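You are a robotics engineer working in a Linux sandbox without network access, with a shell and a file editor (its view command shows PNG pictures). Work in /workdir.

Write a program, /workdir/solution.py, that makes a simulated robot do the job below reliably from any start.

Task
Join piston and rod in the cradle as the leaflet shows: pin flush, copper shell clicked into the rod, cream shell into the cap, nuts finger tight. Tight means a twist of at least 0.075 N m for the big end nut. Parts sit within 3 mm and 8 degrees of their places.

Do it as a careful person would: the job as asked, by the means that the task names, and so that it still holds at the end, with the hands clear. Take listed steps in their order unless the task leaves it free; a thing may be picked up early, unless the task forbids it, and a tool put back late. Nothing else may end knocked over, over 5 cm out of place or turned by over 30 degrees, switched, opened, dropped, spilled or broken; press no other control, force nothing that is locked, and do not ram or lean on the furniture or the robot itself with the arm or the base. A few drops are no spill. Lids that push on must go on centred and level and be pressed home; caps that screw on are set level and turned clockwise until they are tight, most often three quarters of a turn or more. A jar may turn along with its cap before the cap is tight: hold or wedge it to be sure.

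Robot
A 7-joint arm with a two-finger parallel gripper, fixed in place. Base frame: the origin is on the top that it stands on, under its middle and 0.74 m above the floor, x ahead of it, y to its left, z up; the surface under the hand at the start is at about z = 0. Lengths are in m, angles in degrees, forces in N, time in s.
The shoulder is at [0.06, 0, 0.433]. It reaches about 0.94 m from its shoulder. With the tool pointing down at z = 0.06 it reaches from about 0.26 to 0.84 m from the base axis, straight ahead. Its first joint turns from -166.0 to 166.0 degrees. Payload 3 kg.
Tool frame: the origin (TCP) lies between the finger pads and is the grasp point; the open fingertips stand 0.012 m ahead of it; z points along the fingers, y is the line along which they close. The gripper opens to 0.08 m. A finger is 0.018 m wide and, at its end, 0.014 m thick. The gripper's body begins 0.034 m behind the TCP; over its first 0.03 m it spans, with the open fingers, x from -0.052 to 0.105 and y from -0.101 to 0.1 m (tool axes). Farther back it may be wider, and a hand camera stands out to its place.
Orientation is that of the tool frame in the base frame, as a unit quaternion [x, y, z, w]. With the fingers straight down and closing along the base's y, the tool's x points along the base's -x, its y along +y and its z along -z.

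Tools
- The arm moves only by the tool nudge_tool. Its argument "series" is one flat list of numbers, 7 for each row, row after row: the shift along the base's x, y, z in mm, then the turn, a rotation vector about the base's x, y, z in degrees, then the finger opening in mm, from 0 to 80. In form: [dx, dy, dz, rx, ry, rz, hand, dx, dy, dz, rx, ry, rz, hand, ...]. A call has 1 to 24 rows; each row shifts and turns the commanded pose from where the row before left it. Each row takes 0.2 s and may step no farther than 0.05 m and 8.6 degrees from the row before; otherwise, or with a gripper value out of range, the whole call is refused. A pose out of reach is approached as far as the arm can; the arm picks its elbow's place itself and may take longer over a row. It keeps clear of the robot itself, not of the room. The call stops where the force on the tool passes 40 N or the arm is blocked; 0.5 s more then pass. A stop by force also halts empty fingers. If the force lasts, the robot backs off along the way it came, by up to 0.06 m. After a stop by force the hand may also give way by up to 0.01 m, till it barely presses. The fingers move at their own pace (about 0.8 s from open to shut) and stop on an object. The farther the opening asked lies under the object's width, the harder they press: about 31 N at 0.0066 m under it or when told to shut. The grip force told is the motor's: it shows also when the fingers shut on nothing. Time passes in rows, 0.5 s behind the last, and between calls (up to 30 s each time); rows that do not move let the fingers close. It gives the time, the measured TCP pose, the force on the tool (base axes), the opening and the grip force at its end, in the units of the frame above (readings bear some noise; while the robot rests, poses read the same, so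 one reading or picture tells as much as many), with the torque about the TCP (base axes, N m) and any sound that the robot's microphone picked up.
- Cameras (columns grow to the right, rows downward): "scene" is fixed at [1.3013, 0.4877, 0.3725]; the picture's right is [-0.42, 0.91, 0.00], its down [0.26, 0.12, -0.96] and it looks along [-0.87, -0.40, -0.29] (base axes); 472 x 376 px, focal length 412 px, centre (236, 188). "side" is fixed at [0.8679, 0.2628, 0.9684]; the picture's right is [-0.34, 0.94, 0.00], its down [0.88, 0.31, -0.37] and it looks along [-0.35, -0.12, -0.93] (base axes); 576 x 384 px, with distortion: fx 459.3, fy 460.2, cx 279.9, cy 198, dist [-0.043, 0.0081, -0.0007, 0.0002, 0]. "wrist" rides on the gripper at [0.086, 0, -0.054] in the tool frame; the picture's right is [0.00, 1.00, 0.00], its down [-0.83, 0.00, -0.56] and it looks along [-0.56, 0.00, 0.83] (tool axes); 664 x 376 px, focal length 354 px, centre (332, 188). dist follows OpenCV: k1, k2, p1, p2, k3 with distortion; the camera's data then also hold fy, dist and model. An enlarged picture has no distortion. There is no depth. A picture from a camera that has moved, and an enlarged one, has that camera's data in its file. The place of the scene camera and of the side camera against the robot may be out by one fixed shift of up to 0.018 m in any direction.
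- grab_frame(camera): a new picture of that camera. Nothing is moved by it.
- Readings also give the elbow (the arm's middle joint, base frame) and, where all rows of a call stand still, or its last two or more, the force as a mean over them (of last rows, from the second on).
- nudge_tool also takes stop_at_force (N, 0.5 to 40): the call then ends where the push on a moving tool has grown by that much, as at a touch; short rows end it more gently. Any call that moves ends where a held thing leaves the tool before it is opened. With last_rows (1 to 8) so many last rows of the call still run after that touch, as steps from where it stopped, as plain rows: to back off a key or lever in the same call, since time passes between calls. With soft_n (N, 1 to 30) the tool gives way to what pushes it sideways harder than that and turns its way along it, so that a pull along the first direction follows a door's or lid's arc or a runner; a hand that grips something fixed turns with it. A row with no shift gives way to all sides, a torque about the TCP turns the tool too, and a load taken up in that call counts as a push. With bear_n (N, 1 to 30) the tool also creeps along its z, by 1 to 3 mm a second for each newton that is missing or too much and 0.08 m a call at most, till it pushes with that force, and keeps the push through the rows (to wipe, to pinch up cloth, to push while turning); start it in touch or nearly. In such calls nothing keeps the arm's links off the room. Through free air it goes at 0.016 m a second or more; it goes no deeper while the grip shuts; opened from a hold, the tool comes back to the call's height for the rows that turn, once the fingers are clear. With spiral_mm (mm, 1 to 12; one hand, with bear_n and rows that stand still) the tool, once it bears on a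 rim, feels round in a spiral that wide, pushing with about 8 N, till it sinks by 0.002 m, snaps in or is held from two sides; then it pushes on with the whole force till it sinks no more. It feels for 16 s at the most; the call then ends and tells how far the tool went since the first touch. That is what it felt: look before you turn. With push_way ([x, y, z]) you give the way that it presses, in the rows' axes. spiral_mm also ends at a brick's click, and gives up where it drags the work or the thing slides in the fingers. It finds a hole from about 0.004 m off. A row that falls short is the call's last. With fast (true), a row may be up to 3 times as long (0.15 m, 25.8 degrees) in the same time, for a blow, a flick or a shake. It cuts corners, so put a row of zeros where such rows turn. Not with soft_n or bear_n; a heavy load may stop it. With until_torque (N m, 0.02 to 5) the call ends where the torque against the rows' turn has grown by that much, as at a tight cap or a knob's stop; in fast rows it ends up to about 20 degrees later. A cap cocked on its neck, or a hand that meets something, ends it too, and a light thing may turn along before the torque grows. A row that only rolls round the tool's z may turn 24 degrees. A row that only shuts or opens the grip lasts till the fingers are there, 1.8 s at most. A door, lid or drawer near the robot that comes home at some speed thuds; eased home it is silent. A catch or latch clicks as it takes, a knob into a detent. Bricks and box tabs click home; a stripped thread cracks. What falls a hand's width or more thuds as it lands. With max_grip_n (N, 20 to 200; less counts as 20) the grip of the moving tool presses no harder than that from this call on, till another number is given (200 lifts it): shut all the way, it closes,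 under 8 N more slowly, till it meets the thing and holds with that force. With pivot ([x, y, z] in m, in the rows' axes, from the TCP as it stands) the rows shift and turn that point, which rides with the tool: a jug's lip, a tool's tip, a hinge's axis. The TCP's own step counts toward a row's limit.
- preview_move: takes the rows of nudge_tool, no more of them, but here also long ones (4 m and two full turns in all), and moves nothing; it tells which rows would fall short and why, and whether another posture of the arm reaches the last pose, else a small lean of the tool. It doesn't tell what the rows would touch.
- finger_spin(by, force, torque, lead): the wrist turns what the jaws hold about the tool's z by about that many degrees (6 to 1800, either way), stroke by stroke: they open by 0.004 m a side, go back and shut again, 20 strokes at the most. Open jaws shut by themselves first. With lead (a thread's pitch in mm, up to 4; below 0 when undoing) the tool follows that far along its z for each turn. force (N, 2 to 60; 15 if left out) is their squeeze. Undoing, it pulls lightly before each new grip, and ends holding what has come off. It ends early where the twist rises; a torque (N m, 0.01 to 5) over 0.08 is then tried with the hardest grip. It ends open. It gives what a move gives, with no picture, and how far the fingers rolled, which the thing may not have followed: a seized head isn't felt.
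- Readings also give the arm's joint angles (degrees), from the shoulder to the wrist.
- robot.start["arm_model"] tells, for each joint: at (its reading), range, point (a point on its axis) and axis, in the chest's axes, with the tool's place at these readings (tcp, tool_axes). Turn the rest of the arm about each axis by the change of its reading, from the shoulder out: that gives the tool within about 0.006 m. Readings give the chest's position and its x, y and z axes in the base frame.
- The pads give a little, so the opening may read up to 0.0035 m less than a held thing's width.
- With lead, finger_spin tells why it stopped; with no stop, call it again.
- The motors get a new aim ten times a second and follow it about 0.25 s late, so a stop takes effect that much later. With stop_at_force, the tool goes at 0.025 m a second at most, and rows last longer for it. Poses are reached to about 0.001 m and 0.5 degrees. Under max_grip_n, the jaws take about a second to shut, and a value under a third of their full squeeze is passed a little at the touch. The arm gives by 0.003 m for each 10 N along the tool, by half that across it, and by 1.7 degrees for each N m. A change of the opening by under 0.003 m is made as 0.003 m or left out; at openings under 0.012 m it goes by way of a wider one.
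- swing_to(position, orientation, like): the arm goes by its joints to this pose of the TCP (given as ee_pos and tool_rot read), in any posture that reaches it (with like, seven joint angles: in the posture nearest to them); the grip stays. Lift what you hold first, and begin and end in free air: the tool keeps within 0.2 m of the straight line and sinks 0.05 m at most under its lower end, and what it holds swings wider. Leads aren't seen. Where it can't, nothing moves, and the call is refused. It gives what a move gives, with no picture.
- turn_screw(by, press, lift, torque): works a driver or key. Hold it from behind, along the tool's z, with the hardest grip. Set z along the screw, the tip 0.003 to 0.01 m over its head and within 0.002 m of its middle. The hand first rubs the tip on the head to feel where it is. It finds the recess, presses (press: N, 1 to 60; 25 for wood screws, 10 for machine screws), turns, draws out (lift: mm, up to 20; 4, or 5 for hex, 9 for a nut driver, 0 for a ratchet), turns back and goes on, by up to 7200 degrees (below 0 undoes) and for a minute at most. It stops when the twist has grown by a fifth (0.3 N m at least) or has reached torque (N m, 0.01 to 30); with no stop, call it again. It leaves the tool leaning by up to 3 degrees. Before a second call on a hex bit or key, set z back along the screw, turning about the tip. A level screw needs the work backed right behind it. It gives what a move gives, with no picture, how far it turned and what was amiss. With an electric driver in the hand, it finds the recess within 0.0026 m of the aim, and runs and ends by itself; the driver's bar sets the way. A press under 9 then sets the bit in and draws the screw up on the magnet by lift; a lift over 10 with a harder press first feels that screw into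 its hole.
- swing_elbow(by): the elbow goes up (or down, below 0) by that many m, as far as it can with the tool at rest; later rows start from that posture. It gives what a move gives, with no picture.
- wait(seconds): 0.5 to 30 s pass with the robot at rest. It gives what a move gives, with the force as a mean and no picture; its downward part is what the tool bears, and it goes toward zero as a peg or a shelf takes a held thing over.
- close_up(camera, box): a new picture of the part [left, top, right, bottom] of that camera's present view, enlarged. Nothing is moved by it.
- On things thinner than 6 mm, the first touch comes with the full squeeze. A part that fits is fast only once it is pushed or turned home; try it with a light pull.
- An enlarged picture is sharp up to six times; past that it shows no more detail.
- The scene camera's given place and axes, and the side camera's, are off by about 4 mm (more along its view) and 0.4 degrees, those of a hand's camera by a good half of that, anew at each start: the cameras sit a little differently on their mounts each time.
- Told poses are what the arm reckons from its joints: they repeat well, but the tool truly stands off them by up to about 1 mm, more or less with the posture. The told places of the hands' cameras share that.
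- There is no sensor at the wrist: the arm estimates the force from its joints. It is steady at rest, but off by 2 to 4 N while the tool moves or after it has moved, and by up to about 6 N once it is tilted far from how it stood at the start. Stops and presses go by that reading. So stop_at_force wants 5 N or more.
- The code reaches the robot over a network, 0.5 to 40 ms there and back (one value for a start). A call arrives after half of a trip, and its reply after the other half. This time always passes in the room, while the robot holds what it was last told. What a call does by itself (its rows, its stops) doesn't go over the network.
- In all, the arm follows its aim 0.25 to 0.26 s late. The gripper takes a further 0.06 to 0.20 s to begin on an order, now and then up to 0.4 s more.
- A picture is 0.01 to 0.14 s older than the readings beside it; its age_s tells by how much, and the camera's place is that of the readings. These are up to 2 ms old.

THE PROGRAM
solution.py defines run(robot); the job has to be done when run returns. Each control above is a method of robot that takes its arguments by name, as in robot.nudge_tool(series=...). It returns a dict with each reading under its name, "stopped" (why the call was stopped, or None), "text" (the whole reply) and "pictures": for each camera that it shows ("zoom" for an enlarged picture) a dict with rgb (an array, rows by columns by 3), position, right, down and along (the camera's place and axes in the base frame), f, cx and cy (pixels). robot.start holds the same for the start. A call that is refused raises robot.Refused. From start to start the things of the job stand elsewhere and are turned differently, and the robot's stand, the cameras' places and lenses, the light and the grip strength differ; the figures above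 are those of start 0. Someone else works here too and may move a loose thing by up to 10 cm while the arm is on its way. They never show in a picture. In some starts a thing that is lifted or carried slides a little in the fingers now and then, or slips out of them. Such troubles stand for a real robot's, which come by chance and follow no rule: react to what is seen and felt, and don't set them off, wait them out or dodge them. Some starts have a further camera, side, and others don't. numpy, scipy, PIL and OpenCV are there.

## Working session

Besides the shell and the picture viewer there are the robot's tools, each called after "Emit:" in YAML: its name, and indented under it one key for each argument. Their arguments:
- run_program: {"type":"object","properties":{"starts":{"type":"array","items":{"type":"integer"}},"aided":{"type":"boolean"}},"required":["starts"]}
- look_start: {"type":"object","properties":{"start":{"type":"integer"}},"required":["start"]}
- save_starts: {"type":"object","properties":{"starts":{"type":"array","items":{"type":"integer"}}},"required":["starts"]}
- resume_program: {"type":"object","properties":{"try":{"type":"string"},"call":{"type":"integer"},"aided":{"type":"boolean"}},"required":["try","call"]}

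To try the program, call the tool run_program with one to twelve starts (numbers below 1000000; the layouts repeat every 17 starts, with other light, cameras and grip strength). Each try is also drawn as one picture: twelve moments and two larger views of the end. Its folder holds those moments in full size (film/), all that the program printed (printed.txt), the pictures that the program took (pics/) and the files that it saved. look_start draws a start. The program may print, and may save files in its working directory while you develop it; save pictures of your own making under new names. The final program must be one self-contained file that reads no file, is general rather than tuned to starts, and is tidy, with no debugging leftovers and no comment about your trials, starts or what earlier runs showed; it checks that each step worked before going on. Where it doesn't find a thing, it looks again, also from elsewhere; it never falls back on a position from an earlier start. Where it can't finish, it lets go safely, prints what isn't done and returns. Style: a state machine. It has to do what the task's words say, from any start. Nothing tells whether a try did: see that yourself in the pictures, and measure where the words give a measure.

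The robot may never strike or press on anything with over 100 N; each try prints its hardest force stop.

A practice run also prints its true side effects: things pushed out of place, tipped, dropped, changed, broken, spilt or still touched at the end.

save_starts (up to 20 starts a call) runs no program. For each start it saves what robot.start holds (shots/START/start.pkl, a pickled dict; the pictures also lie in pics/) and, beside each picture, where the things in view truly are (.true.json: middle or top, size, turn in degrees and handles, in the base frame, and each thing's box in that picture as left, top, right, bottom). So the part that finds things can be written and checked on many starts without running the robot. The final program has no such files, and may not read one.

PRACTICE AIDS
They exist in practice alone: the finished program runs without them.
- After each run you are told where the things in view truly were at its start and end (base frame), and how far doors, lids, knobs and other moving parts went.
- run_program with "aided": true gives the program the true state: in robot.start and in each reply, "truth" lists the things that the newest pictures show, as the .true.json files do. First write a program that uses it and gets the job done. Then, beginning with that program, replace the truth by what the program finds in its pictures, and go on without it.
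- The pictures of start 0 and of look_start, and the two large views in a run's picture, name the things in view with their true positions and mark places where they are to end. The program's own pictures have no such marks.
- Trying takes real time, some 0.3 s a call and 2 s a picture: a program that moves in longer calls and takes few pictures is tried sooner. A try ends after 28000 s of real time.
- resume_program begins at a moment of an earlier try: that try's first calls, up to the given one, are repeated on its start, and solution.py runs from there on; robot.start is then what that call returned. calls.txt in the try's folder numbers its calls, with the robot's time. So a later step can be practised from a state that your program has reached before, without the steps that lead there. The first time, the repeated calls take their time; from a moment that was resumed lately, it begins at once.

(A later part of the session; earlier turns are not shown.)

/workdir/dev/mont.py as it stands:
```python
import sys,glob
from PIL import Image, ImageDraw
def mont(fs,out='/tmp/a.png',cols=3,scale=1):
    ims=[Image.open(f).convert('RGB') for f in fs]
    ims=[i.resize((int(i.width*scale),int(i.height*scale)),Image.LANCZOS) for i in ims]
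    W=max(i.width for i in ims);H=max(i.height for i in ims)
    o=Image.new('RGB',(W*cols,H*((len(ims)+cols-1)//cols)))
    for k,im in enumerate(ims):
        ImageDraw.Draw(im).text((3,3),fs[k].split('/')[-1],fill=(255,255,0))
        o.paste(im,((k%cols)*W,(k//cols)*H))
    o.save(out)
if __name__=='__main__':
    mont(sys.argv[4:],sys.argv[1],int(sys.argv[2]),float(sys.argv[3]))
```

```bash
cd /workdir; grep -n 'saved 532' -A60 runs/049_start3/log.txt | cut -c1-200 | grep -v 'FORCE' | head -70; sed -n '598,623p' runs/049_start3/calls.txt | cut -c1-160; ls runs/049_start3/pics | awk -F_ '$1>=595 && $1<=625' | tr '\n' ' '; cat dev/pic.py
```

```text
150:== saved 532 t 741.3 real 1156 cpu 244
151-  track rod [534, 537] 0.67/208 moved [-0.27  0.12  0.11] [-0.02  0.02 -0.15] sway [-0.06 -0.19  0.22]
152-  track pin [539, 542] 0.71/229 moved [-0.08  0.17 -0.08] [-0.19 -0.26 -0.75] sway [-0.17  0.01  0.  ]
153-  track pin [539, 542] 0.76/265 moved [-0.24  0.68 -0.63] [-6.42 -0.16 -2.62] sway [-0.11  0.02 -0.  ]
154-  measure pin [539, 542] 0.76/263 [230.43   9.89  20.55] up [-0.01 -0.    1.  ] moved [-0.13  0.13 -0.4 ]
155-plan InsertPin pin cost 3.8 w16 skew (0, 0, 0) tilt -25 > -24 [ 97.  55. -19. 102.  92.  16. -89.] [  53.   50.   23.   98.  -28.   62. -179.]
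156-  track pin [547] 0.76/102 moved [-0.35 -0.23  0.14] [ 0.01 -0.42 -0.03] sway [ 0. -0. -0.]
157-  track pin [563] 0.75/71 moved [-0.01 -0.43 -7.74] [ -0.01 -17.91   0.04] sway [-0.1   0.02 -0.03]
158-  track pin [566] 0.83/83 moved [ 0.1  -0.08  0.09] [-0.    0.28  0.12] sway [-0.11  0.01 -0.05]
160-push pin 24.38 0.1
161-  track pin [571] 0.86/92 moved [ 0.04  0.14 -0.19] [ 0.03 -0.96  0.1 ] sway [0.11 0.   0.1 ]
163-push pin 24.45 0.3
164-  track pin [575] 0.88/94 moved [ 0.42  0.05 -0.21] [-0.01 -0.31 -0.19] sway [-0.13 -0.02 -0.03]
166-push pin 25.02 0.1
167-  track pin [580] 0.88/96 moved [ 0.06  0.29 -0.68] [ 0.02 -0.93 -0.3 ] sway [0.02 0.01 0.01]
169-push pin 25.22 0.2
170-  track pin [584] 0.90/100 moved [ 0.53 -0.24 -0.38] [-0.01 -0.91  0.34] sway [-0.2  -0.02  0.18]
172-push pin 25.68 0.3
173-  track pin [589] 0.89/97 moved [ 0.01 -0.39 -0.33] [-0.03 -0.41  0.44] sway [-0.25 -0.01 -0.01]
175-push pin 25.29 0.2
176-  track pin [594] 0.87/95 moved [ 0.27 -0.22 -0.54] [-0.01 -0.99  0.45] sway [-0.13 -0.    0.03]
178-push pin 25.25 0.2
179-  track pin [598] 0.90/98 moved [ 0.17 -0.19  0.44] [-0.01 -0.64  0.36] sway [-0.06  0.    0.51]
181-push pin 25.35 0.1
182-  track pin [602] 0.95/103 moved [ 0.08 -0.19 -0.63] [-0.02 -0.88  0.46] sway [-0.04  0.01  0.44]
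184-push pin 1.77 0.2
186-  track pin [618, 621] 0.57/54 moved [-0.48 -0.04  0.04] [-0. -0.  0.] sway [-0.26 -0.45  0.01]
187-inspect pin [-0.48 -0.04  0.04] [-0. -0.  0.]
188-== saved 621 t 843.2 real 1283 cpu 257
189-  track rod [623, 626] 0.65/202 moved [ 0.04 -0.18 -0.21] [-0.01  0.14 -0.43] sway [-0.15  0.02  0.13]
190-  track copper shell [628, 632] 0.89/490 moved [-0.01 -0.03  0.01] [-0.01 -0.01  0.  ] sway [-0.12 -0.36 -0.03]
191-  track copper shell [628, 632] 0.89/490 moved [-0. -0. -0.] [-0. -0.  0.] sway [-0.12 -0.36 -0.03]
192-  redness 0.89
193-  redness 0.88
194-  measure copper shell [628, 632] 0.89/490 [125.37  96.07  23.01] up [0. 0. 1.] moved [ 0.11 -0.1   0.35]
195-plan LayDown copper shell cost 3.6 w43 skew (0, 0, 0) tilt 30 > 30 [ 84.  44.   4. 112. -61.  38. -40.] [ 43.  34.   2. 133. -35.  41. -14.]
196-  track copper shell [636] 0.97/269 moved [ 0.01 -0.13 -0.43] [-0.01 -0.14 -0.11] sway [-0.  0.  0.]
197-  track copper shell [669] 0.97/251 moved [-0.04  0.12 -0.06] [-0.01 -0.79  0.01] sway [-0.12 -0.01  0.  ]
198-push copper shell 0.84 0.3
199-  track copper shell [676, 678] 0.90/490 moved [-0.01  0.01  0.01] [ 0.  0. -0.] sway [ 0.14  0.17 -0.13]
200-  track copper shell [676, 678] 0.90/490 moved [-0.  0.  0.] [ 0. -0.  0.] sway [ 0.14  0.17 -0.13]
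201-  redness 0.92
202-  redness 0.89
203-  measure copper shell [676, 678] 0.90/491 [-180.   -130.4    22.51] up [0. 0. 1.] moved [ 0.4  -0.   -0.22]
204-== saved 678 t 918.4 real 1391 cpu 278
205-  track rod [681, 684] 0.67/213 moved [ 0.04 -0.11  0.13] [-0.08  0.02 -0.16] sway [-0.07 -0.18  0.2 ]
206-  track copper shell [686, 689] 0.93/513 moved [-0.01  0.01 -0.03] [ 0. -0.  0.] sway [-0.34  0.02  0.21]
207-  track copper shell [686, 689] 0.93/514 moved [-0.  0. -0.] [ 0. -0.  0.] sway [-0.34  0.02  0.21]
208-  redness 0.9
209-  redness 0.89
210-  measure copper shell [686, 689] 0.93/514 [-179.75 -130.47   22.79] up [0. 0. 1.] moved [0.07 0.25 0.28]
598 809.4 s close_up
599 810.5 s nudge_tool
600 811.9 s nudge_tool
601 812.6 s nudge_tool
602 812.6 s close_up
603 813.7 s nudge_tool
604 816.9 s nudge_tool
605 817.8 s nudge_tool
606 818.9 s nudge_tool
607 822.3 s swing_to
608 825.0 s swing_to
609 826.0 s swing_to
610 826.9 s nudge_tool
611 827.6 s nudge_tool
612 831.1 s nudge_tool
613 832.2 s nudge_tool
614 833.5 s nudge_tool
615 834.8 s swing_to
616 837.3 s swing_to
617 839.9 s swing_to
618 839.9 s close_up
619 842.1 s swing_to
620 843.2 s swing_to
621 843.2 s close_up
622 845.6 s swing_to
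623 845.6 s close_up
611_zoom.json 611_zoom.png 614_zoom.json 614_zoom.png 619_zoom.json 619_zoom.png 623_zoom.json 623_zoom.png """pic.py cols scale run:call,call ... -> /tmp/m.png"""
import subprocess, os, sys, glob
os.system('rm -f /tmp/m.png')
def files(name):
    d='/workdir/runs/'+name
    calls=[int(l.split()[0]) for l in open(d+'/calls.txt') if l.split()[-1] in ('close_up','grab_frame')]
    return dict(zip(calls,sorted((f for f in glob.glob(d+'/pics/*.png') if '/000_' not in f),key=lambda f:int(f.split('/')[-1].split('_')[0]))))
fs=[files(a.split(':')[0])[int(n)] for a in sys.argv[3:] for n in a.split(':')[1].split(',')]
subprocess.run(['python3','/workdir/dev/mont.py','/tmp/m.png',sys.argv[1],sys.argv[2],*fs])
```

```bash
cd /workdir; python3 dev/pic.py 3 0.6 049_start3:563,566,584,602,618,621; cat src/f_sight.py
```

```text
# ------------------------------------------------------------------------------------- sight

@dataclass
class Fit:
    evidence: float
    agreement: float
    pose: np.ndarray


class Sight:
    """Finds and measures things with the hand camera."""
    SLIDING = spread([3, 3, 0.01], [0.01, 0.01, 2])     # the doubt about a thing that can only slide on the board

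    def __init__(self, arm, bench):
        self.arm, self.bench = arm, bench

    def heading(self, T):
        return np.degrees(np.arctan2(T[1, 0], T[0, 0]))

    def look_down(self, target):
        """Point the camera at a place from so high up that nothing on the table is in the way."""
        bearing = np.degrees(np.arctan2(target[1], target[0]))
        unknown = STAND + Boxes([[-1000, 1000, -1000, 1000, -100, 290]])
        tools = [self.arm.camera_at(target, 520, bearing, dip) for dip in (65, 75, 85)]
        self.arm.travel_to_best(tools, [1, 0, 0], unknown)

    def fit_cradle(self, T):
        """Fit the cradle to an enlarged picture, near a pose or one of its quarter turns."""
        view = self.arm.picture(apply(T, CRADLE.middle), 0.14)
        guesses = [match(CRADLE, [T @ turn(z=quarter + a) for a in range(-8, 9)], view, 25, 1.5)[0]
                   for quarter in range(0, 360, 90)]
        fits = [self.fit(self.bench.fixture, [view], T, spread([5, 5, 3], [0.3, 0.3, 2]), 2, sway=0) for T in guesses]
        return max(fits, key=lambda fit: fit.agreement)

    def find_cradle(self):
        """Look down from high up, bearing by bearing, until the cradle shows."""
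        arm = self.arm
        arm.glide(moved(arm.pose, EZ * max(0.38 - arm.pose[2, 3], 0)), step=40)
        ahead = np.degrees(np.arctan2(arm.pose[1, 3], arm.pose[0, 3]))
        for reach, bearing in product((0.5, 0.68), sorted(range(-80, 121, 40), key=lambda b: abs(b - ahead))):
            with suppress(Unreachable):
                self.look_down(apply(turn(z=bearing), reach * EX))
                view = arm.picture()
                guesses = [[pose(spot) @ turn(z=a) for a in range(0, 360, 4)] for spot in green_spots(view)]
                rough = [self.fit_cradle(match(CRADLE, turns, view, 70, 3)[0]) for turns in guesses]
                for T in (fit.pose for fit in rough if fit.agreement > 0.5):
                    self.look_down(T[:3, 3])
                    seen = self.fit_cradle(T)
                    if seen.agreement > 0.75:
                        place = pose(seen.pose[:3, 3] * [1, 1, 0]) @ turn(z=self.heading(seen.pose))
                        self.bench.fixture.pose = self.bench.board = place
                        return
        raise Setback('the cradle is nowhere to be seen')

    def calibrate(self):
        """Measure the cradle from several sides, and with it how the camera sits on the hand."""
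        arm, bench = self.arm, self.bench
        target, views = apply(bench.cradle, [0, 0.01, 0.05]), []
        ways = list(product((230, 280), range(0, 360, 20), (45, 60, 75)))
        for k in range(4):
            tools = [arm.camera_at(target, *way) for way in ways]
            costs = [way[0] / 100 + sum(4 * np.exp(-apart(T, view.tool)[1] / 40) for view in views)
                     for way, T in zip(ways, tools)]
            arm.travel_to_best(tools, costs, bench.obstacles())
            views.append(arm.picture(target, 0.11))
        arm.set_grip(30)
        tips = arm.picture(apply(arm.pose, [0.005, 0, 0.003]), 0.02), fingertips(arm.opening)
        arm.set_grip(80)
        arm.correction, bench.fixture.pose = calibrate(bench.cradle, views, *tips)
        if agreement(CRADLE, bench.cradle, views) < 0.65 or agreement(tips[1], np.eye(4), tips[:1]) < 0.35:
            arm.correction = np.eye(4)
            raise Setback('the pictures of the cradle do not agree')
        bench.board = bench.cradle

    def stand_back(self, x, y, heading, dip):
        """Take the camera high over a place given in the board's frame."""
        arm, bench = self.arm, self.bench
        ways = list(product((290, 330, 380), (0, 180, 30, -30, 150, 210, 90, 270), range(dip, dip - 31, -10)))
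        target, ahead = apply(bench.board, [x * MM, y * MM, 0]), self.heading(bench.board) + heading
        tools = [arm.camera_at(target, far, ahead + a, down) for far, a, down in ways]
        costs = [far / 30 + 4 * abs(np.sin(np.radians(a))) + (dip - down) / 8 for far, a, down in ways]
        arm.travel_to_best(tools, costs, bench.obstacles())

    def retire(self):
        """Take the hand well clear of the work."""
        ways = np.array(list(product((480, 400, 320), range(0, 360, 30), (60, 75))))
        tools = [self.arm.camera_at(self.bench.fixture.middle, *way) for way in ways]
        self.arm.travel_to_best(tools, -ways[:, 0] / 25, self.bench.obstacles())

    def unexplained(self, view):
        """Which edges of a picture lie where parts can be, and belong to nothing that is known."""
        bench, pixels = self.bench, np.argwhere(view.edges)[:, ::-1]
        points = view.on_plane(pixels, bench.ground(view.on_plane(pixels, 0.01))[:, None] + 4 * MM)
        lines = LABEL.at(bench.cradle) + BOARD_EDGES.at(bench.board)
        known = (bench.things() + lines + view.hand.grown(2).at(view.pose)).grown(3)
        x, y, _ = apply(inverse(bench.board), points).T / MM
        return (abs(x) < 590) & (-232 < y) & (y < 160) & ~known.block(view.eye, points)

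    def candidates(self, part, view, guesses, radius, count):
        """The likeliest unlike poses of a part, within radius mm of the guesses."""
        shape, others, unlike = part.shape, self.bench.scenery(part), []
        for T in match(shape, guesses, view, radius, max(1, shape.radius / MM / 20))[:200]:
            if len(unlike) < count and all(apart(T @ twin, other)[1] > 20 for other in unlike for twin in part.twins):
                unlike.append(T)
        poses = [match(shape, T @ wobbles(shape), view, 4, 0.8)[0] for T in unlike]
        poses = [refine(shape, T, [view], spread(4, 6), (1.5, 1, 0.7, 0.4), others, sway=0) for T in poses]
        return sorted(poses, key=lambda T: -evidence(shape, T, [view], others))

    def look(self, middle, radius, ways, costs, earlier=()):
        """A picture of a sphere from one of the ways (distance, heading, dip), unlike the earlier views."""
        tools = [self.arm.camera_at(middle, *way) for way in ways]
        eyes = (tools @ self.arm.mount)[:, :3, 3]
        for view in earlier:
            costs = costs + 6 * np.exp(-(angle(eyes - middle, view.eye - middle) / 40) ** 2)
        self.arm.travel_to_best(tools, costs, self.bench.obstacles())
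        return self.arm.picture(middle, radius)

    def look_at(self, part, earlier=()):
        """A picture of a loose part from where least hides it."""
        near = max(135, 2.3 * part.shape.radius / MM + 30)
        ways = list(product((near, near + 50, near + 120, near + 180), range(0, 360, 20), (40, 56, 72)))
        things = self.bench.supports() + self.bench.things(part)
        points = apply(part.pose, part.shape.corners[::7]) + EZ * 2 * MM
        eyes = [(self.arm.camera_at(part.middle, *way) @ self.arm.mount)[:3, 3] for way in ways]
        costs = np.array([8 * things.block(eye, points).mean() + way[0] / 60 + abs(way[2] - 52) / 50
                          for way, eye in zip(ways, eyes)])
        return self.look(part.middle, part.shape.radius * 1.1 + 0.012, ways, costs, earlier)

    def fit(self, part, views, guess, doubt, reach=1.5, hosts=(), **options):
        """Refine a guess at a part's pose, with its hosts as anchors; returns the evidence, agreement and pose."""
        others, anchors = self.bench.scenery(part, *hosts), [(host.shape, host.pose) for host in hosts]
        reaches = [r for r in (2, 1.5, 1, 0.7, 0.4, 0.25) if r <= reach]
        T = refine(part.shape, guess, views, doubt, reaches, others, anchors, **options)
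        scene = part.shape, T, views, others + anchors
        return Fit(evidence(*scene), agreement(*scene), T)

    def track(self, part, views, strays, radius, doubt, reach=1.5, **options):
        """Fit a part where it should be or, if the pictures clearly say so, in one of the stray poses."""
        fits = [self.fit(part, views, match(part.shape, strays, view, radius, 0.5, level=False)[0], doubt, 1, **options)
                for view in views]
        stray = max(fits, key=lambda fit: fit.evidence)
        expected = self.fit(part, views, part.pose, doubt, reach, **options)
        return stray if stray.evidence > expected.evidence + 0.15 * abs(expected.evidence) + 5 else expected

    def measure(self, part):
        """Measure a loose part from two sides; returns the views."""
        bench, shape, others, fits = self.bench, part.shape, self.bench.scenery(part), []
        views = [self.look_at(part)]
        tumbled = pose(EZ * bench.elevation(shape, part.pose)) @ bench.lying(part, part.middle, anyhow=True)
        for T in self.candidates(part, views[0], np.concatenate([part.pose @ wobbles(shape), tumbled]), 15, 4):
            if agreement(shape, T, [views[0]], others) > 0.5 or evidence(shape, T, [views[0]], others) > 60:
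                if len(views) == 1:
                    part.pose = T
                    views.append(self.look_at(part, views))
                ray = unit(apply(T, shape.middle) - views[0].eye) * MM
                depths = [moved(T, ray * k) for k in np.arange(-20, 20, 0.5)]
                for guess in match(shape, depths, views[1], 1, 0.45)[:3:2]:
                    fits.append(self.fit(part, views, guess, spread(2, 4), 1))
        best = max(fits, key=lambda fit: fit.evidence, default=Fit(0, 0, part.pose))
        for _ in range(2 if fits else 0):           # one view leaves the tilt in doubt
            part.pose = best.pose
            best = self.track(part, views, best.pose @ wobbles(shape), 4, spread(2, 4), 1)
        part.pose = best.pose
        if best.agreement < 0.55 or best.evidence < 100 or part.middle[2] < bench.ground(part.middle) + 3 * MM:
            raise Lost(part, 'is not where it seemed to be')
        if shape is SHELL and (max(redness(view, part.pose) for view in views) > 0.5) != (part is bench.copper):
            raise Lost(part, 'was taken for the other shell')
        if shape is not SHELL and bench.buried(part):
            raise Lost(part, 'was taken for a piece of the work')
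        part.pose = bench.settled(part)
        return views

    def examine(self, part, ways, doubt, strays, hosts):
        """Fit a part in the cradle to two pictures, taken from some of the distances, headings and dips."""
        ways, views = np.array(list(product(*ways))) + [0, self.heading(self.bench.cradle), 0], []
        for _ in range(2):
            views.append(self.look(part.middle, part.shape.radius + 0.012, ways, ways[:, 0] / 60, views))
        return self.track(part, views, part.pose @ np.array(strays), 2.5 * doubt[:3].min() / MM + 1, doubt, hosts=hosts)

    def trace_cradle(self, view):
        """Fit the cradle where it was or, if the picture clearly says so, where it may have been slid."""
        old = guess = self.bench.cradle
        for turns, radius, slack in (range(-40, 41, 4), 110, 4), (range(-8, 9), 25, 2), (range(-3, 4), 8, 1):
            guess = match(CRADLE, [guess @ turn(z=a) for a in turns], view, radius, slack)[0]
        fits = [self.fit(self.bench.fixture, [view], T, self.SLIDING, 2, sway=0) for T in (old, guess)]
        return max(fits, key=lambda fit: fit.evidence)

    def follow_cradle(self):
        """Look whether the cradle has been moved; what sits in it has then moved along."""
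        bench, views = self.bench, []
        ways = np.array(list(product((330, 400), range(0, 360, 20), (60, 75))))
        for _ in range(3):
            views.append(self.look(bench.fixture.middle, 0.19, ways, ways[:, 0] / 60, views))
            seen = self.trace_cradle(views[-1])
            if seen.agreement > 0.6:
                if max(apart(bench.cradle, seen.pose)) > 2.5:
                    bench.move_cradle(seen.pose)
                    closer = [(230, 280), range(0, 360, 20), (45, 60)]
                    bench.move_cradle(self.examine(bench.fixture, closer, self.SLIDING, [np.eye(4)], ()).pose)
                return
        raise Setback('the cradle is no longer to be seen')

    def sightings(self, part, views):
        """Where a part may lie, going by some overviews: the likeliest places first, and tilted poses last."""
        shape, tried = part.shape, []
        spots = [(busy, view, view.on_plane(pixel, 0.025)) for view in views
                 for pixel, busy in zip(*busy_spots(view, self.unexplained(view), shape.radius, 4))]
        spots.sort(key=lambda spot: -spot[0])
        for anyhow, count in ((False, 12), (True, 6)):
            found = [(self.candidates(part, view, self.bench.lying(part, spot, anyhow),
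                                      max(0.7 * shape.radius / MM, 14), 1 + 2 * anyhow)[0], [view])
                     for busy, view, spot in spots[:count] if busy > 0.2 * spots[0][0]]
            for T, where in sorted(found, key=lambda pair: -evidence(shape, *pair)):
                middle = apply(T, shape.middle)
                if agreement(shape, T, where) > 0.58 and all(np.linalg.norm(middle - p) > 0.015 for p in tried):
                    tried.append(middle)
                    yield T

    def search(self, part, places):
        """Look closely at each of the places where a part may be; returns whether it was there."""
        for part.pose in places:
            try:
                self.measure(part)
                return True
            except Setback:
                part.pose = None
        return False

    def search_perches(self, part, fall):
        """Look whether a part that fell from some pose has been caught on top of something."""
        bench, perches = self.bench, self.bench.perches(part, fall)
        bench.suspects = sum((part.shape.boxes.at(T) for T in perches), CLUTTER.at(bench.board))
        self.search(part, perches)
        bench.suspects = Boxes()

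    def survey(self):
        """Look the bench over, from ever other places; returns whether all missing parts were found."""
        bench = self.bench
        for first, y, heading, dip in [(-260, -40, 0, 90), (-200, -20, 0, 90), (-320, 20, 90, 65), (-260, -90, 30, 70)]:
            views = []
            for x in range(first, 431, 125):
                with suppress(Unreachable):
                    self.stand_back(x, y, heading, dip)
                    views.append(self.arm.mosaic())
            if all(self.search(part, self.sightings(part, views)) for part in bench.missing()):
                return True
        return False
```

View /tmp/m.png

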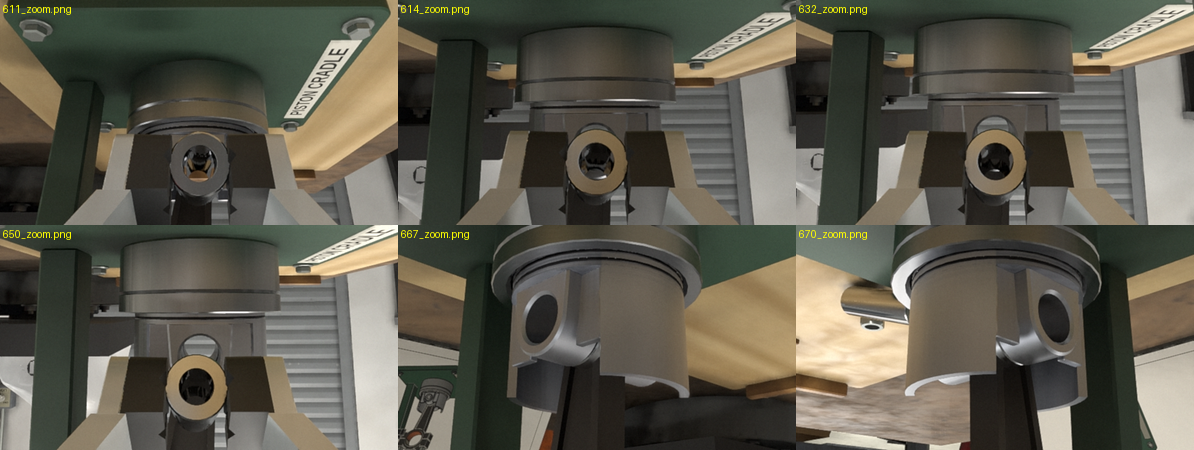

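```bash
cd /workdir; grep -B1 -H '^inspect pin' runs/04[0-9]_*/log.txt runs/039_*/log.txt | grep track | cut -c1-130; ls runs | tr '\n' ' '; df -h . | tail -1
```

```text
runs/040_start408/log.txt-  track pin [403, 406] 0.80/118 moved [-0.16 -0.01 -0.04] [ 0. -0.  0.] sway [-0.37  0.16  0.17]
runs/040_start408/log.txt-  track pin [1013, 1016] 0.76/101 moved [ 0.01 -0.02 -0.03] [-0. -0.  0.] sway [-0.11  0.03 -0.14]
runs/040_start616/log.txt-  track pin [241, 246] 0.85/132 moved [-0.45 -0.04 -0.04] [ 0.    0.01 -0.01] sway [-0.13  0.06  0.08]
runs/040_start715/log.txt-  track pin [308, 312] 0.82/124 moved [-0.63 -0.03 -0.03] [ 0.  0. -0.] sway [0.39 0.07 0.21]
runs/040_start715/log.txt-  track pin [1115, 1120] 0.87/135 moved [ 0.16 -0.04 -0.05] [-0.    0.01 -0.02] sway [-0.15 -0.07 -0.22]
runs/040_start717/log.txt-  track pin [287, 290] 0.61/67 moved [-0.41 -0.01 -0.01] [ 0.  0. -0.] sway [0.06 0.06 0.06]
runs/040_start717/log.txt-  track pin [844, 847] 0.87/130 moved [-0.17 -0.01 -0.02] [-0.  0. -0.] sway [ 0.12 -0.13 -0.18]
runs/040_start719/log.txt-  track pin [280, 285] 0.88/138 moved [-0.44 -0.02 -0.05] [-0.  0. -0.] sway [ 0.33 -0.25  0.15]
runs/040_start719/log.txt-  track pin [720, 725] 0.92/149 moved [-0.22 -0.03 -0.02] [ 0. -0. -0.] sway [ 0.11 -0.12  0.14]
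runs/040_start722/log.txt-  track pin [271, 276] 0.88/140 moved [-0.52 -0.02 -0.04] [ 0.  0. -0.] sway [0.53 0.14 0.01]
runs/040_start722/log.txt-  track pin [740, 745] 0.86/133 moved [-0.09 -0.02 -0.05] [-0.    0.01 -0.01] sway [-0.07  0.1   0.27]
runs/040_start723/log.txt-  track pin [230, 233] 0.82/123 moved [-0.47 -0.01 -0.05] [ 0.    0.01 -0.  ] sway [0.   0.08 0.13]
runs/040_start723/log.txt-  track pin [730, 733] 0.93/153 moved [-0.27 -0.05 -0.05] [ 0.    0.   -0.01] sway [-0.32 -0.01 -0.13]
runs/041_start714/log.txt-  track pin [425, 428] 0.85/124 moved [-0.28  0.01 -0.04] [ 0.  0. -0.] sway [-0.15  0.03  0.03]
runs/041_start714/log.txt-  track pin [956, 959] 0.83/120 moved [-0.7   0.03 -0.05] [0. 0. 0.] sway [-0.16 -0.31  0.23]
runs/041_start716/log.txt-  track pin [243, 246] 0.89/144 moved [-0.7  -0.03 -0.05] [-0. -0.  0.] sway [-0.23  0.12  0.11]
runs/041_start716/log.txt-  track pin [637, 640] 0.84/123 moved [-0.48 -0.   -0.04] [-0.   -0.01  0.01] sway [ 0.06  0.05 -0.27]
runs/041_start718/log.txt-  track pin [300, 304] 0.84/129 moved [-0.64 -0.03 -0.03] [ 0.    0.01 -0.01] sway [-0.08  0.07  0.11]
runs/041_start718/log.txt-  track pin [725, 729] 0.78/108 moved [-0.11 -0.02 -0.03] [ 0.  0. -0.] sway [-0.1   0.24  0.38]
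runs/041_start720/log.txt-  track pin [231, 235] 0.89/142 moved [-0.36  0.02 -0.03] [0. 0. 0.] sway [0.35 0.19 0.45]
runs/041_start720/log.txt-  track pin [714, 719] 0.88/123 moved [ 1.23 -0.03 -0.07] [ 0.   -0.01 -0.  ] sway [-0.11  0.06  0.29]
runs/041_start721/log.txt-  track pin [239, 243] 0.92/149 moved [-0.53  0.    0.  ] [ 0.   -0.01  0.01] sway [ 0.61 -0.05  0.09]
runs/041_start721/log.txt-  track pin [679, 684] 0.90/146 moved [-0.51 -0.01 -0.05] [ 0.    0.02 -0.01] sway [ 0.06 -0.06  0.05]
runs/041_start724/log.txt-  track pin [380, 385] 0.73/101 moved [-0.49 -0.48 -0.78] [ 0.   -0.01  0.  ] sway [0.42 0.07 0.37]
runs/041_start724/log.txt-  track pin [924, 929] 0.84/130 moved [-0.6  -0.04 -0.08] [ 0.    0.02 -0.02] sway [0.1  0.18 0.48]
runs/041_start727/log.txt-  track pin [302, 305] 0.88/132 moved [ 0.51  0.   -0.03] [-0.   -0.    0.01] sway [-0.09 -0.04  0.13]
runs/041_start727/log.txt-  track pin [856, 859] 0.83/109 moved [ 0.8  -0.01 -0.05] [-0.   -0.02  0.  ] sway [-0.02  0.12  0.06]
runs/041_start730/log.txt-  track pin [322, 327] 0.91/147 moved [-0.52 -0.01 -0.05] [-0.  0. -0.] sway [-0.26  0.11  0.11]
runs/041_start730/log.txt-  track pin [1157, 1162] 0.90/144 moved [-0.2  -0.02 -0.04] [-0. -0. -0.] sway [-0.01 -0.02 -0.14]
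runs/044_start1/log.txt-  track pin [465, 469] 0.84/121 moved [ 0.4  -0.   -0.02] [-0.  0.  0.] sway [ 0.07 -0.21 -0.25]
runs/044_start1/log.txt-  track pin [627, 631] 0.81/113 moved [ 0.31  0.   -0.02] [-0.    0.01 -0.  ] sway [-0.07 -0.33  0.03]
runs/044_start10/log.txt-  track pin [477, 482] 0.80/113 moved [ 0.35 -0.01 -0.03] [-0. -0.  0.] sway [-0.17  0.19  0.39]
runs/044_start10/log.txt-  track pin [595, 599] 0.84/121 moved [ 0.21 -0.01 -0.04] [-0.    0.   -0.01] sway [-0.    0.1   0.13]
runs/044_start12/log.txt-  track pin [426, 430] 0.87/130 moved [ 0.38  0.02 -0.03] [-0. -0. -0.] sway [-0.19 -0.1   0.25]
runs/044_start12/log.txt-  track pin [542, 546] 0.90/137 moved [ 0.28  0.01 -0.04] [ 0.   -0.01  0.  ] sway [-0.02 -0.24 -0.11]
runs/044_start4/log.txt-  track pin [409, 412] 0.88/132 moved [ 0.45 -0.03 -0.04] [ 0.   -0.01  0.  ] sway [-0.06  0.43 -0.01]
runs/044_start4/log.txt-  track pin [551, 554] 0.87/130 moved [ 0.35 -0.01 -0.03] [ 0. -0.  0.] sway [ 0.02  0.14 -0.16]
runs/044_start5/log.txt-  track pin [419, 423] 0.81/115 moved [ 0.65 -0.02 -0.03] [ 0.   -0.01  0.  ] sway [-0.19 -0.03  0.26]
runs/044_start5/log.txt-  track pin [519, 523] 0.81/114 moved [ 0.35 -0.02 -0.03] [-0.  0. -0.] sway [-0.02  0.05 -0.02]
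runs/044_start8/log.txt-  track pin [440, 443] 0.80/114 moved [ 0.42 -0.   -0.05] [ 0. -0.  0.] sway [-0.18 -0.27  0.38]
runs/044_start8/log.txt-  track pin [514, 517] 0.84/122 moved [ 0.35 -0.01 -0.03] [-0.  0. -0.] sway [-0.08 -0.2   0.46]
runs/047_start11/log.txt-  track pin [1191, 1194] 0.90/146 moved [-0.38  0.01 -0.03] [ 0.    0.01 -0.  ] sway [ 0.56 -0.41  0.16]
runs/047_start16/log.txt-  track pin [832, 837] 0.84/128 moved [-0.43 -0.03 -0.05] [ 0. -0.  0.] sway [-0.16  0.12  0.32]
runs/048_start0/log.txt-  track pin [560, 563] 0.91/141 moved [-0.84 -0.03 -0.  ] [ 0.  0. -0.] sway [-0.16  0.04  0.01]
runs/048_start0/log.txt-  track pin [1452, 1455] 0.85/131 moved [-0.18 -0.02 -0.03] [ 0.  0. -0.] sway [-0.64 -0.04  0.19]
runs/048_start11/log.txt-  track pin [641, 644] 0.81/122 moved [-0.81  0.03 -0.  ] [ 0.  0. -0.] sway [ 0.41 -0.28  0.03]
runs/048_start11/log.txt-  track pin [1340, 1343] 0.85/124 moved [-0.35 -0.01 -0.03] [0. 0. 0.] sway [-0.24 -0.31 -0.09]
runs/048_start14/log.txt-  track pin [570, 575] 0.91/147 moved [-0.49  0.02 -0.05] [-0.  0.  0.] sway [ 0.64  0.03 -0.08]
runs/048_start15/log.txt-  track pin [588, 593] 0.87/115 moved [-1.07 -0.5   0.36] [-0.    0.01  0.  ] sway [0.45 0.13 0.32]
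runs/048_start16/log.txt-  track pin [638, 643] 0.86/134 moved [-0.67  0.58 -0.78] [ 0. -0. -0.] sway [0.42 0.13 0.27]
runs/048_start16/log.txt-  track pin [1726, 1731] 0.83/126 moved [-0.12 -0.01 -0.04] [-0.    0.01 -0.  ] sway [-0.13  0.02 -0.18]
runs/048_start2/log.txt-  track pin [574, 579] 0.84/119 moved [-0.97  0.   -0.01] [ 0.    0.01 -0.01] sway [ 0.36 -0.05  0.03]
runs/048_start2/log.txt-  track pin [1403, 1406] 0.86/134 moved [ 0.37 -0.03 -0.04] [ 0.    0.01 -0.01] sway [-0.38 -0.11 -0.09]
runs/048_start7/log.txt-  track pin [457, 461] 0.84/128 moved [-0.5  -0.03 -0.04] [ 0.   -0.01  0.  ] sway [0.15 0.13 0.14]
runs/049_start1/log.txt-  track pin [480, 484] 0.86/122 moved [-1.19 -0.01  0.  ] [-0.    0.01 -0.  ] sway [ 0.55 -0.01  0.01]
runs/049_start10/log.txt-  track pin [510, 514] 0.79/110 moved [ 0.59 -0.03 -0.02] [-0.   -0.01  0.  ] sway [-0.56  0.07  0.2 ]
runs/049_start10/log.txt-  track pin [1727, 1732] 0.84/129 moved [ 0.58 -0.01 -0.06] [ 0.    0.01 -0.01] sway [0.   0.11 0.1 ]
runs/049_start3/log.txt-  track pin [618, 621] 0.57/54 moved [-0.48 -0.04  0.04] [-0. -0.  0.] sway [-0.26 -0.45  0.01]
runs/049_start4/log.txt-  track pin [549, 553] 0.83/126 moved [-0.22  0.01 -0.04] [-0.   -0.02  0.02] sway [0.27 0.25 0.51]
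runs/049_start5/log.txt-  track pin [451, 456] 0.85/133 moved [-0.34 -0.   -0.02] [-0.    0.01  0.  ] sway [ 0.37 -0.4  -0.01]
runs/049_start5/log.txt-  track pin [2413, 2418] 0.88/139 moved [-0.37 -0.05 -0.04] [ 0.  0. -0.] sway [-0.2   0.14 -0.06]
runs/049_start6/log.txt-  track pin [686, 691] 0.88/140 moved [-0.46 -0.01 -0.06] [ 0.    0.01 -0.01] sway [0.35 0.15 0.09]
runs/049_start8/log.txt-  track pin [666, 670] 0.88/141 moved [-0.62 -0.04 -0.03] [-0.    0.01 -0.01] sway [0.02 0.14 0.21]
runs/049_start9/log.txt-  track pin [525, 529] 0.90/144 moved [-0.54 -0.03 -0.03] [-0.    0.   -0.01] sway [-0.27 -0.01 -0.03]
runs/039_start320/log.txt-  track pin [260, 265] 0.88/140 moved [-0.53 -0.01 -0.04] [ 0.    0.01 -0.01] sway [-0.2  -0.    0.22]
runs/039_start320/log.txt-  track pin [785, 790] 0.91/147 moved [-0.14 -0.   -0.04] [ 0.    0.01 -0.  ] sway [-0.05  0.12  0.39]
runs/039_start408/log.txt-  track pin [251, 254] 0.82/123 moved [-0.26 -0.02 -0.04] [0. 0. 0.] sway [-0.01  0.15  0.34]
runs/039_start408/log.txt-  track pin [1030, 1033] 0.76/103 moved [-0.33 -0.01 -0.04] [ 0.   -0.    0.01] sway [-0.09 -0.06  0.21]
runs/039_start513/log.txt-  track pin [251, 254] 0.89/143 moved [-0.37  0.01 -0.04] [-0.  0.  0.] sway [0.1  0.25 0.2 ]
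runs/039_start513/log.txt-  track pin [918, 921] 0.86/128 moved [-0.52  0.01 -0.03] [-0.  0.  0.] sway [-0.11 -0.01  0.14]
runs/039_start616/log.txt-  track pin [355, 359] 0.85/130 moved [-0.53 -0.04 -0.03] [ 0.    0.01 -0.01] sway [-0.31 -0.05 -0.1 ]
runs/039_start619/log.txt-  track pin [234, 238] 0.81/104 moved [-0.88 -0.78 -0.36] [-0.    0.    0.01] sway [0.96 0.05 0.15]
runs/039_start619/log.txt-  track pin [657, 662] 0.85/131 moved [-0.36 -0.02 -0.04] [-0.    0.01 -0.01] sway [0.23 0.04 0.21]
runs/039_start624/log.txt-  track pin [247, 252] 0.91/147 moved [-0.43 -0.03 -0.04] [ 0.   -0.01  0.  ] sway [0.38 0.14 0.36]
runs/039_start624/log.txt-  track pin [741, 746] 0.89/142 moved [ 0.   -0.01 -0.04] [ 0.    0.01 -0.01] sway [0.35 0.12 0.42]
runs/039_start625/log.txt-  track pin [694, 697] 0.90/144 moved [-0.58 -0.05 -0.02] [ 0.   -0.01 -0.01] sway [-0.01 -0.11 -0.18]
runs/039_start625/log.txt-  track pin [1421, 1424] 0.91/139 moved [-0.08 -0.01 -0.03] [-0.  0. -0.] sway [-0.03  0.    0.13]
runs/039_start627/log.txt-  track pin [267, 272] 0.91/147 moved [-0.44 -0.01 -0.04] [-0.    0.   -0.01] sway [0.12 0.04 0.23]
runs/039_start627/log.txt-  track pin [650, 654] 0.87/135 moved [-0.43 -0.01 -0.05] [ 0.    0.   -0.01] sway [-0.32  0.02  0.02]
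002_start13 004_start13 005_start13 006_start4 007_start4 008_start9 009_start0 010_start4 011_start4 012_start4 013_start4 014_start4 015_start4 016_start4 017_start4 018_start4 019_start4 020_start4 021_start0 021_start1 021_start2 021_start3 021_start4 021_start5 022_start10 022_start11 022_start12 022_start13 022_start14 022_start15 022_start16 022_start6 022_start7 022_start8 022_start9 023_start14 023_start3 023_start5 023_start6 023_start8 023_start9 024_start13 024_start16 024_start20 024_start22 024_start25 024_start26 025_start0 025_start11 025_start2 025_start7 026_start11 026_start2 026_start7 026_start8 027_start102 027_start103 027_start105 027_start106 027_start107 027_start108 027_start111 027_start112 027_start114 027_start115 027_start116 027_start117 028_start205 028_start206 028_start208 028_start209 028_start212 028_start216 028_start217 028_start220 029_start307 029_start308 029_start309 029_start311 029_start314 029_start315 029_start318 029_start320 030_start408 030_start412 030_start414 030_start415 030_start416 030_start418 030_start421 030_start424 031_start510 031_start511 031_start513 031_start515 031_start518 031_start519 031_start523 031_start524 032_start515 033_start515 034_start515 035_start514 035_start516 035_start517 035_start521 035_start540 036_start612 036_start614 036_start615 036_start617 036_start620 036_start626 037_start613 037_start616 037_start618 037_start621 037_start622 037_start623 037_start628 038_start0 039_start320 039_start408 039_start513 039_start616 039_start619 039_start624 039_start625 039_start627 040_start408 040_start616 040_start625 040_start715 040_start717 040_start719 040_start722 040_start723 041_start714 041_start716 041_start718 041_start720 041_start721 041_start724 041_start727 041_start730 042_start725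 042_start726 042_start728 042_start729 042_start817 042_start819 042_start821 042_start824 043_start816 043_start818 043_start820 043_start822 043_start825 043_start826 043_start829 043_start832 044_start1 044_start10 044_start12 044_start4 044_start5 044_start8 045_start823 045_start827 045_start828 045_start830 045_start831 045_start921 045_start922 045_start926 046_start918 046_start919 046_start920 046_start923 046_start924 046_start927 046_start928 046_start931 047_start0 047_start11 047_start13 047_start14 047_start15 047_start16 047_start2 047_start7 048_start0 048_start11 048_start13 048_start14 048_start15 048_start16 048_start2 048_start7 049_start1 049_start10 049_start3 049_start4 049_start5 049_start6 049_start8 049_start9 /dev/vda        252G   16G   66G  19% /
```

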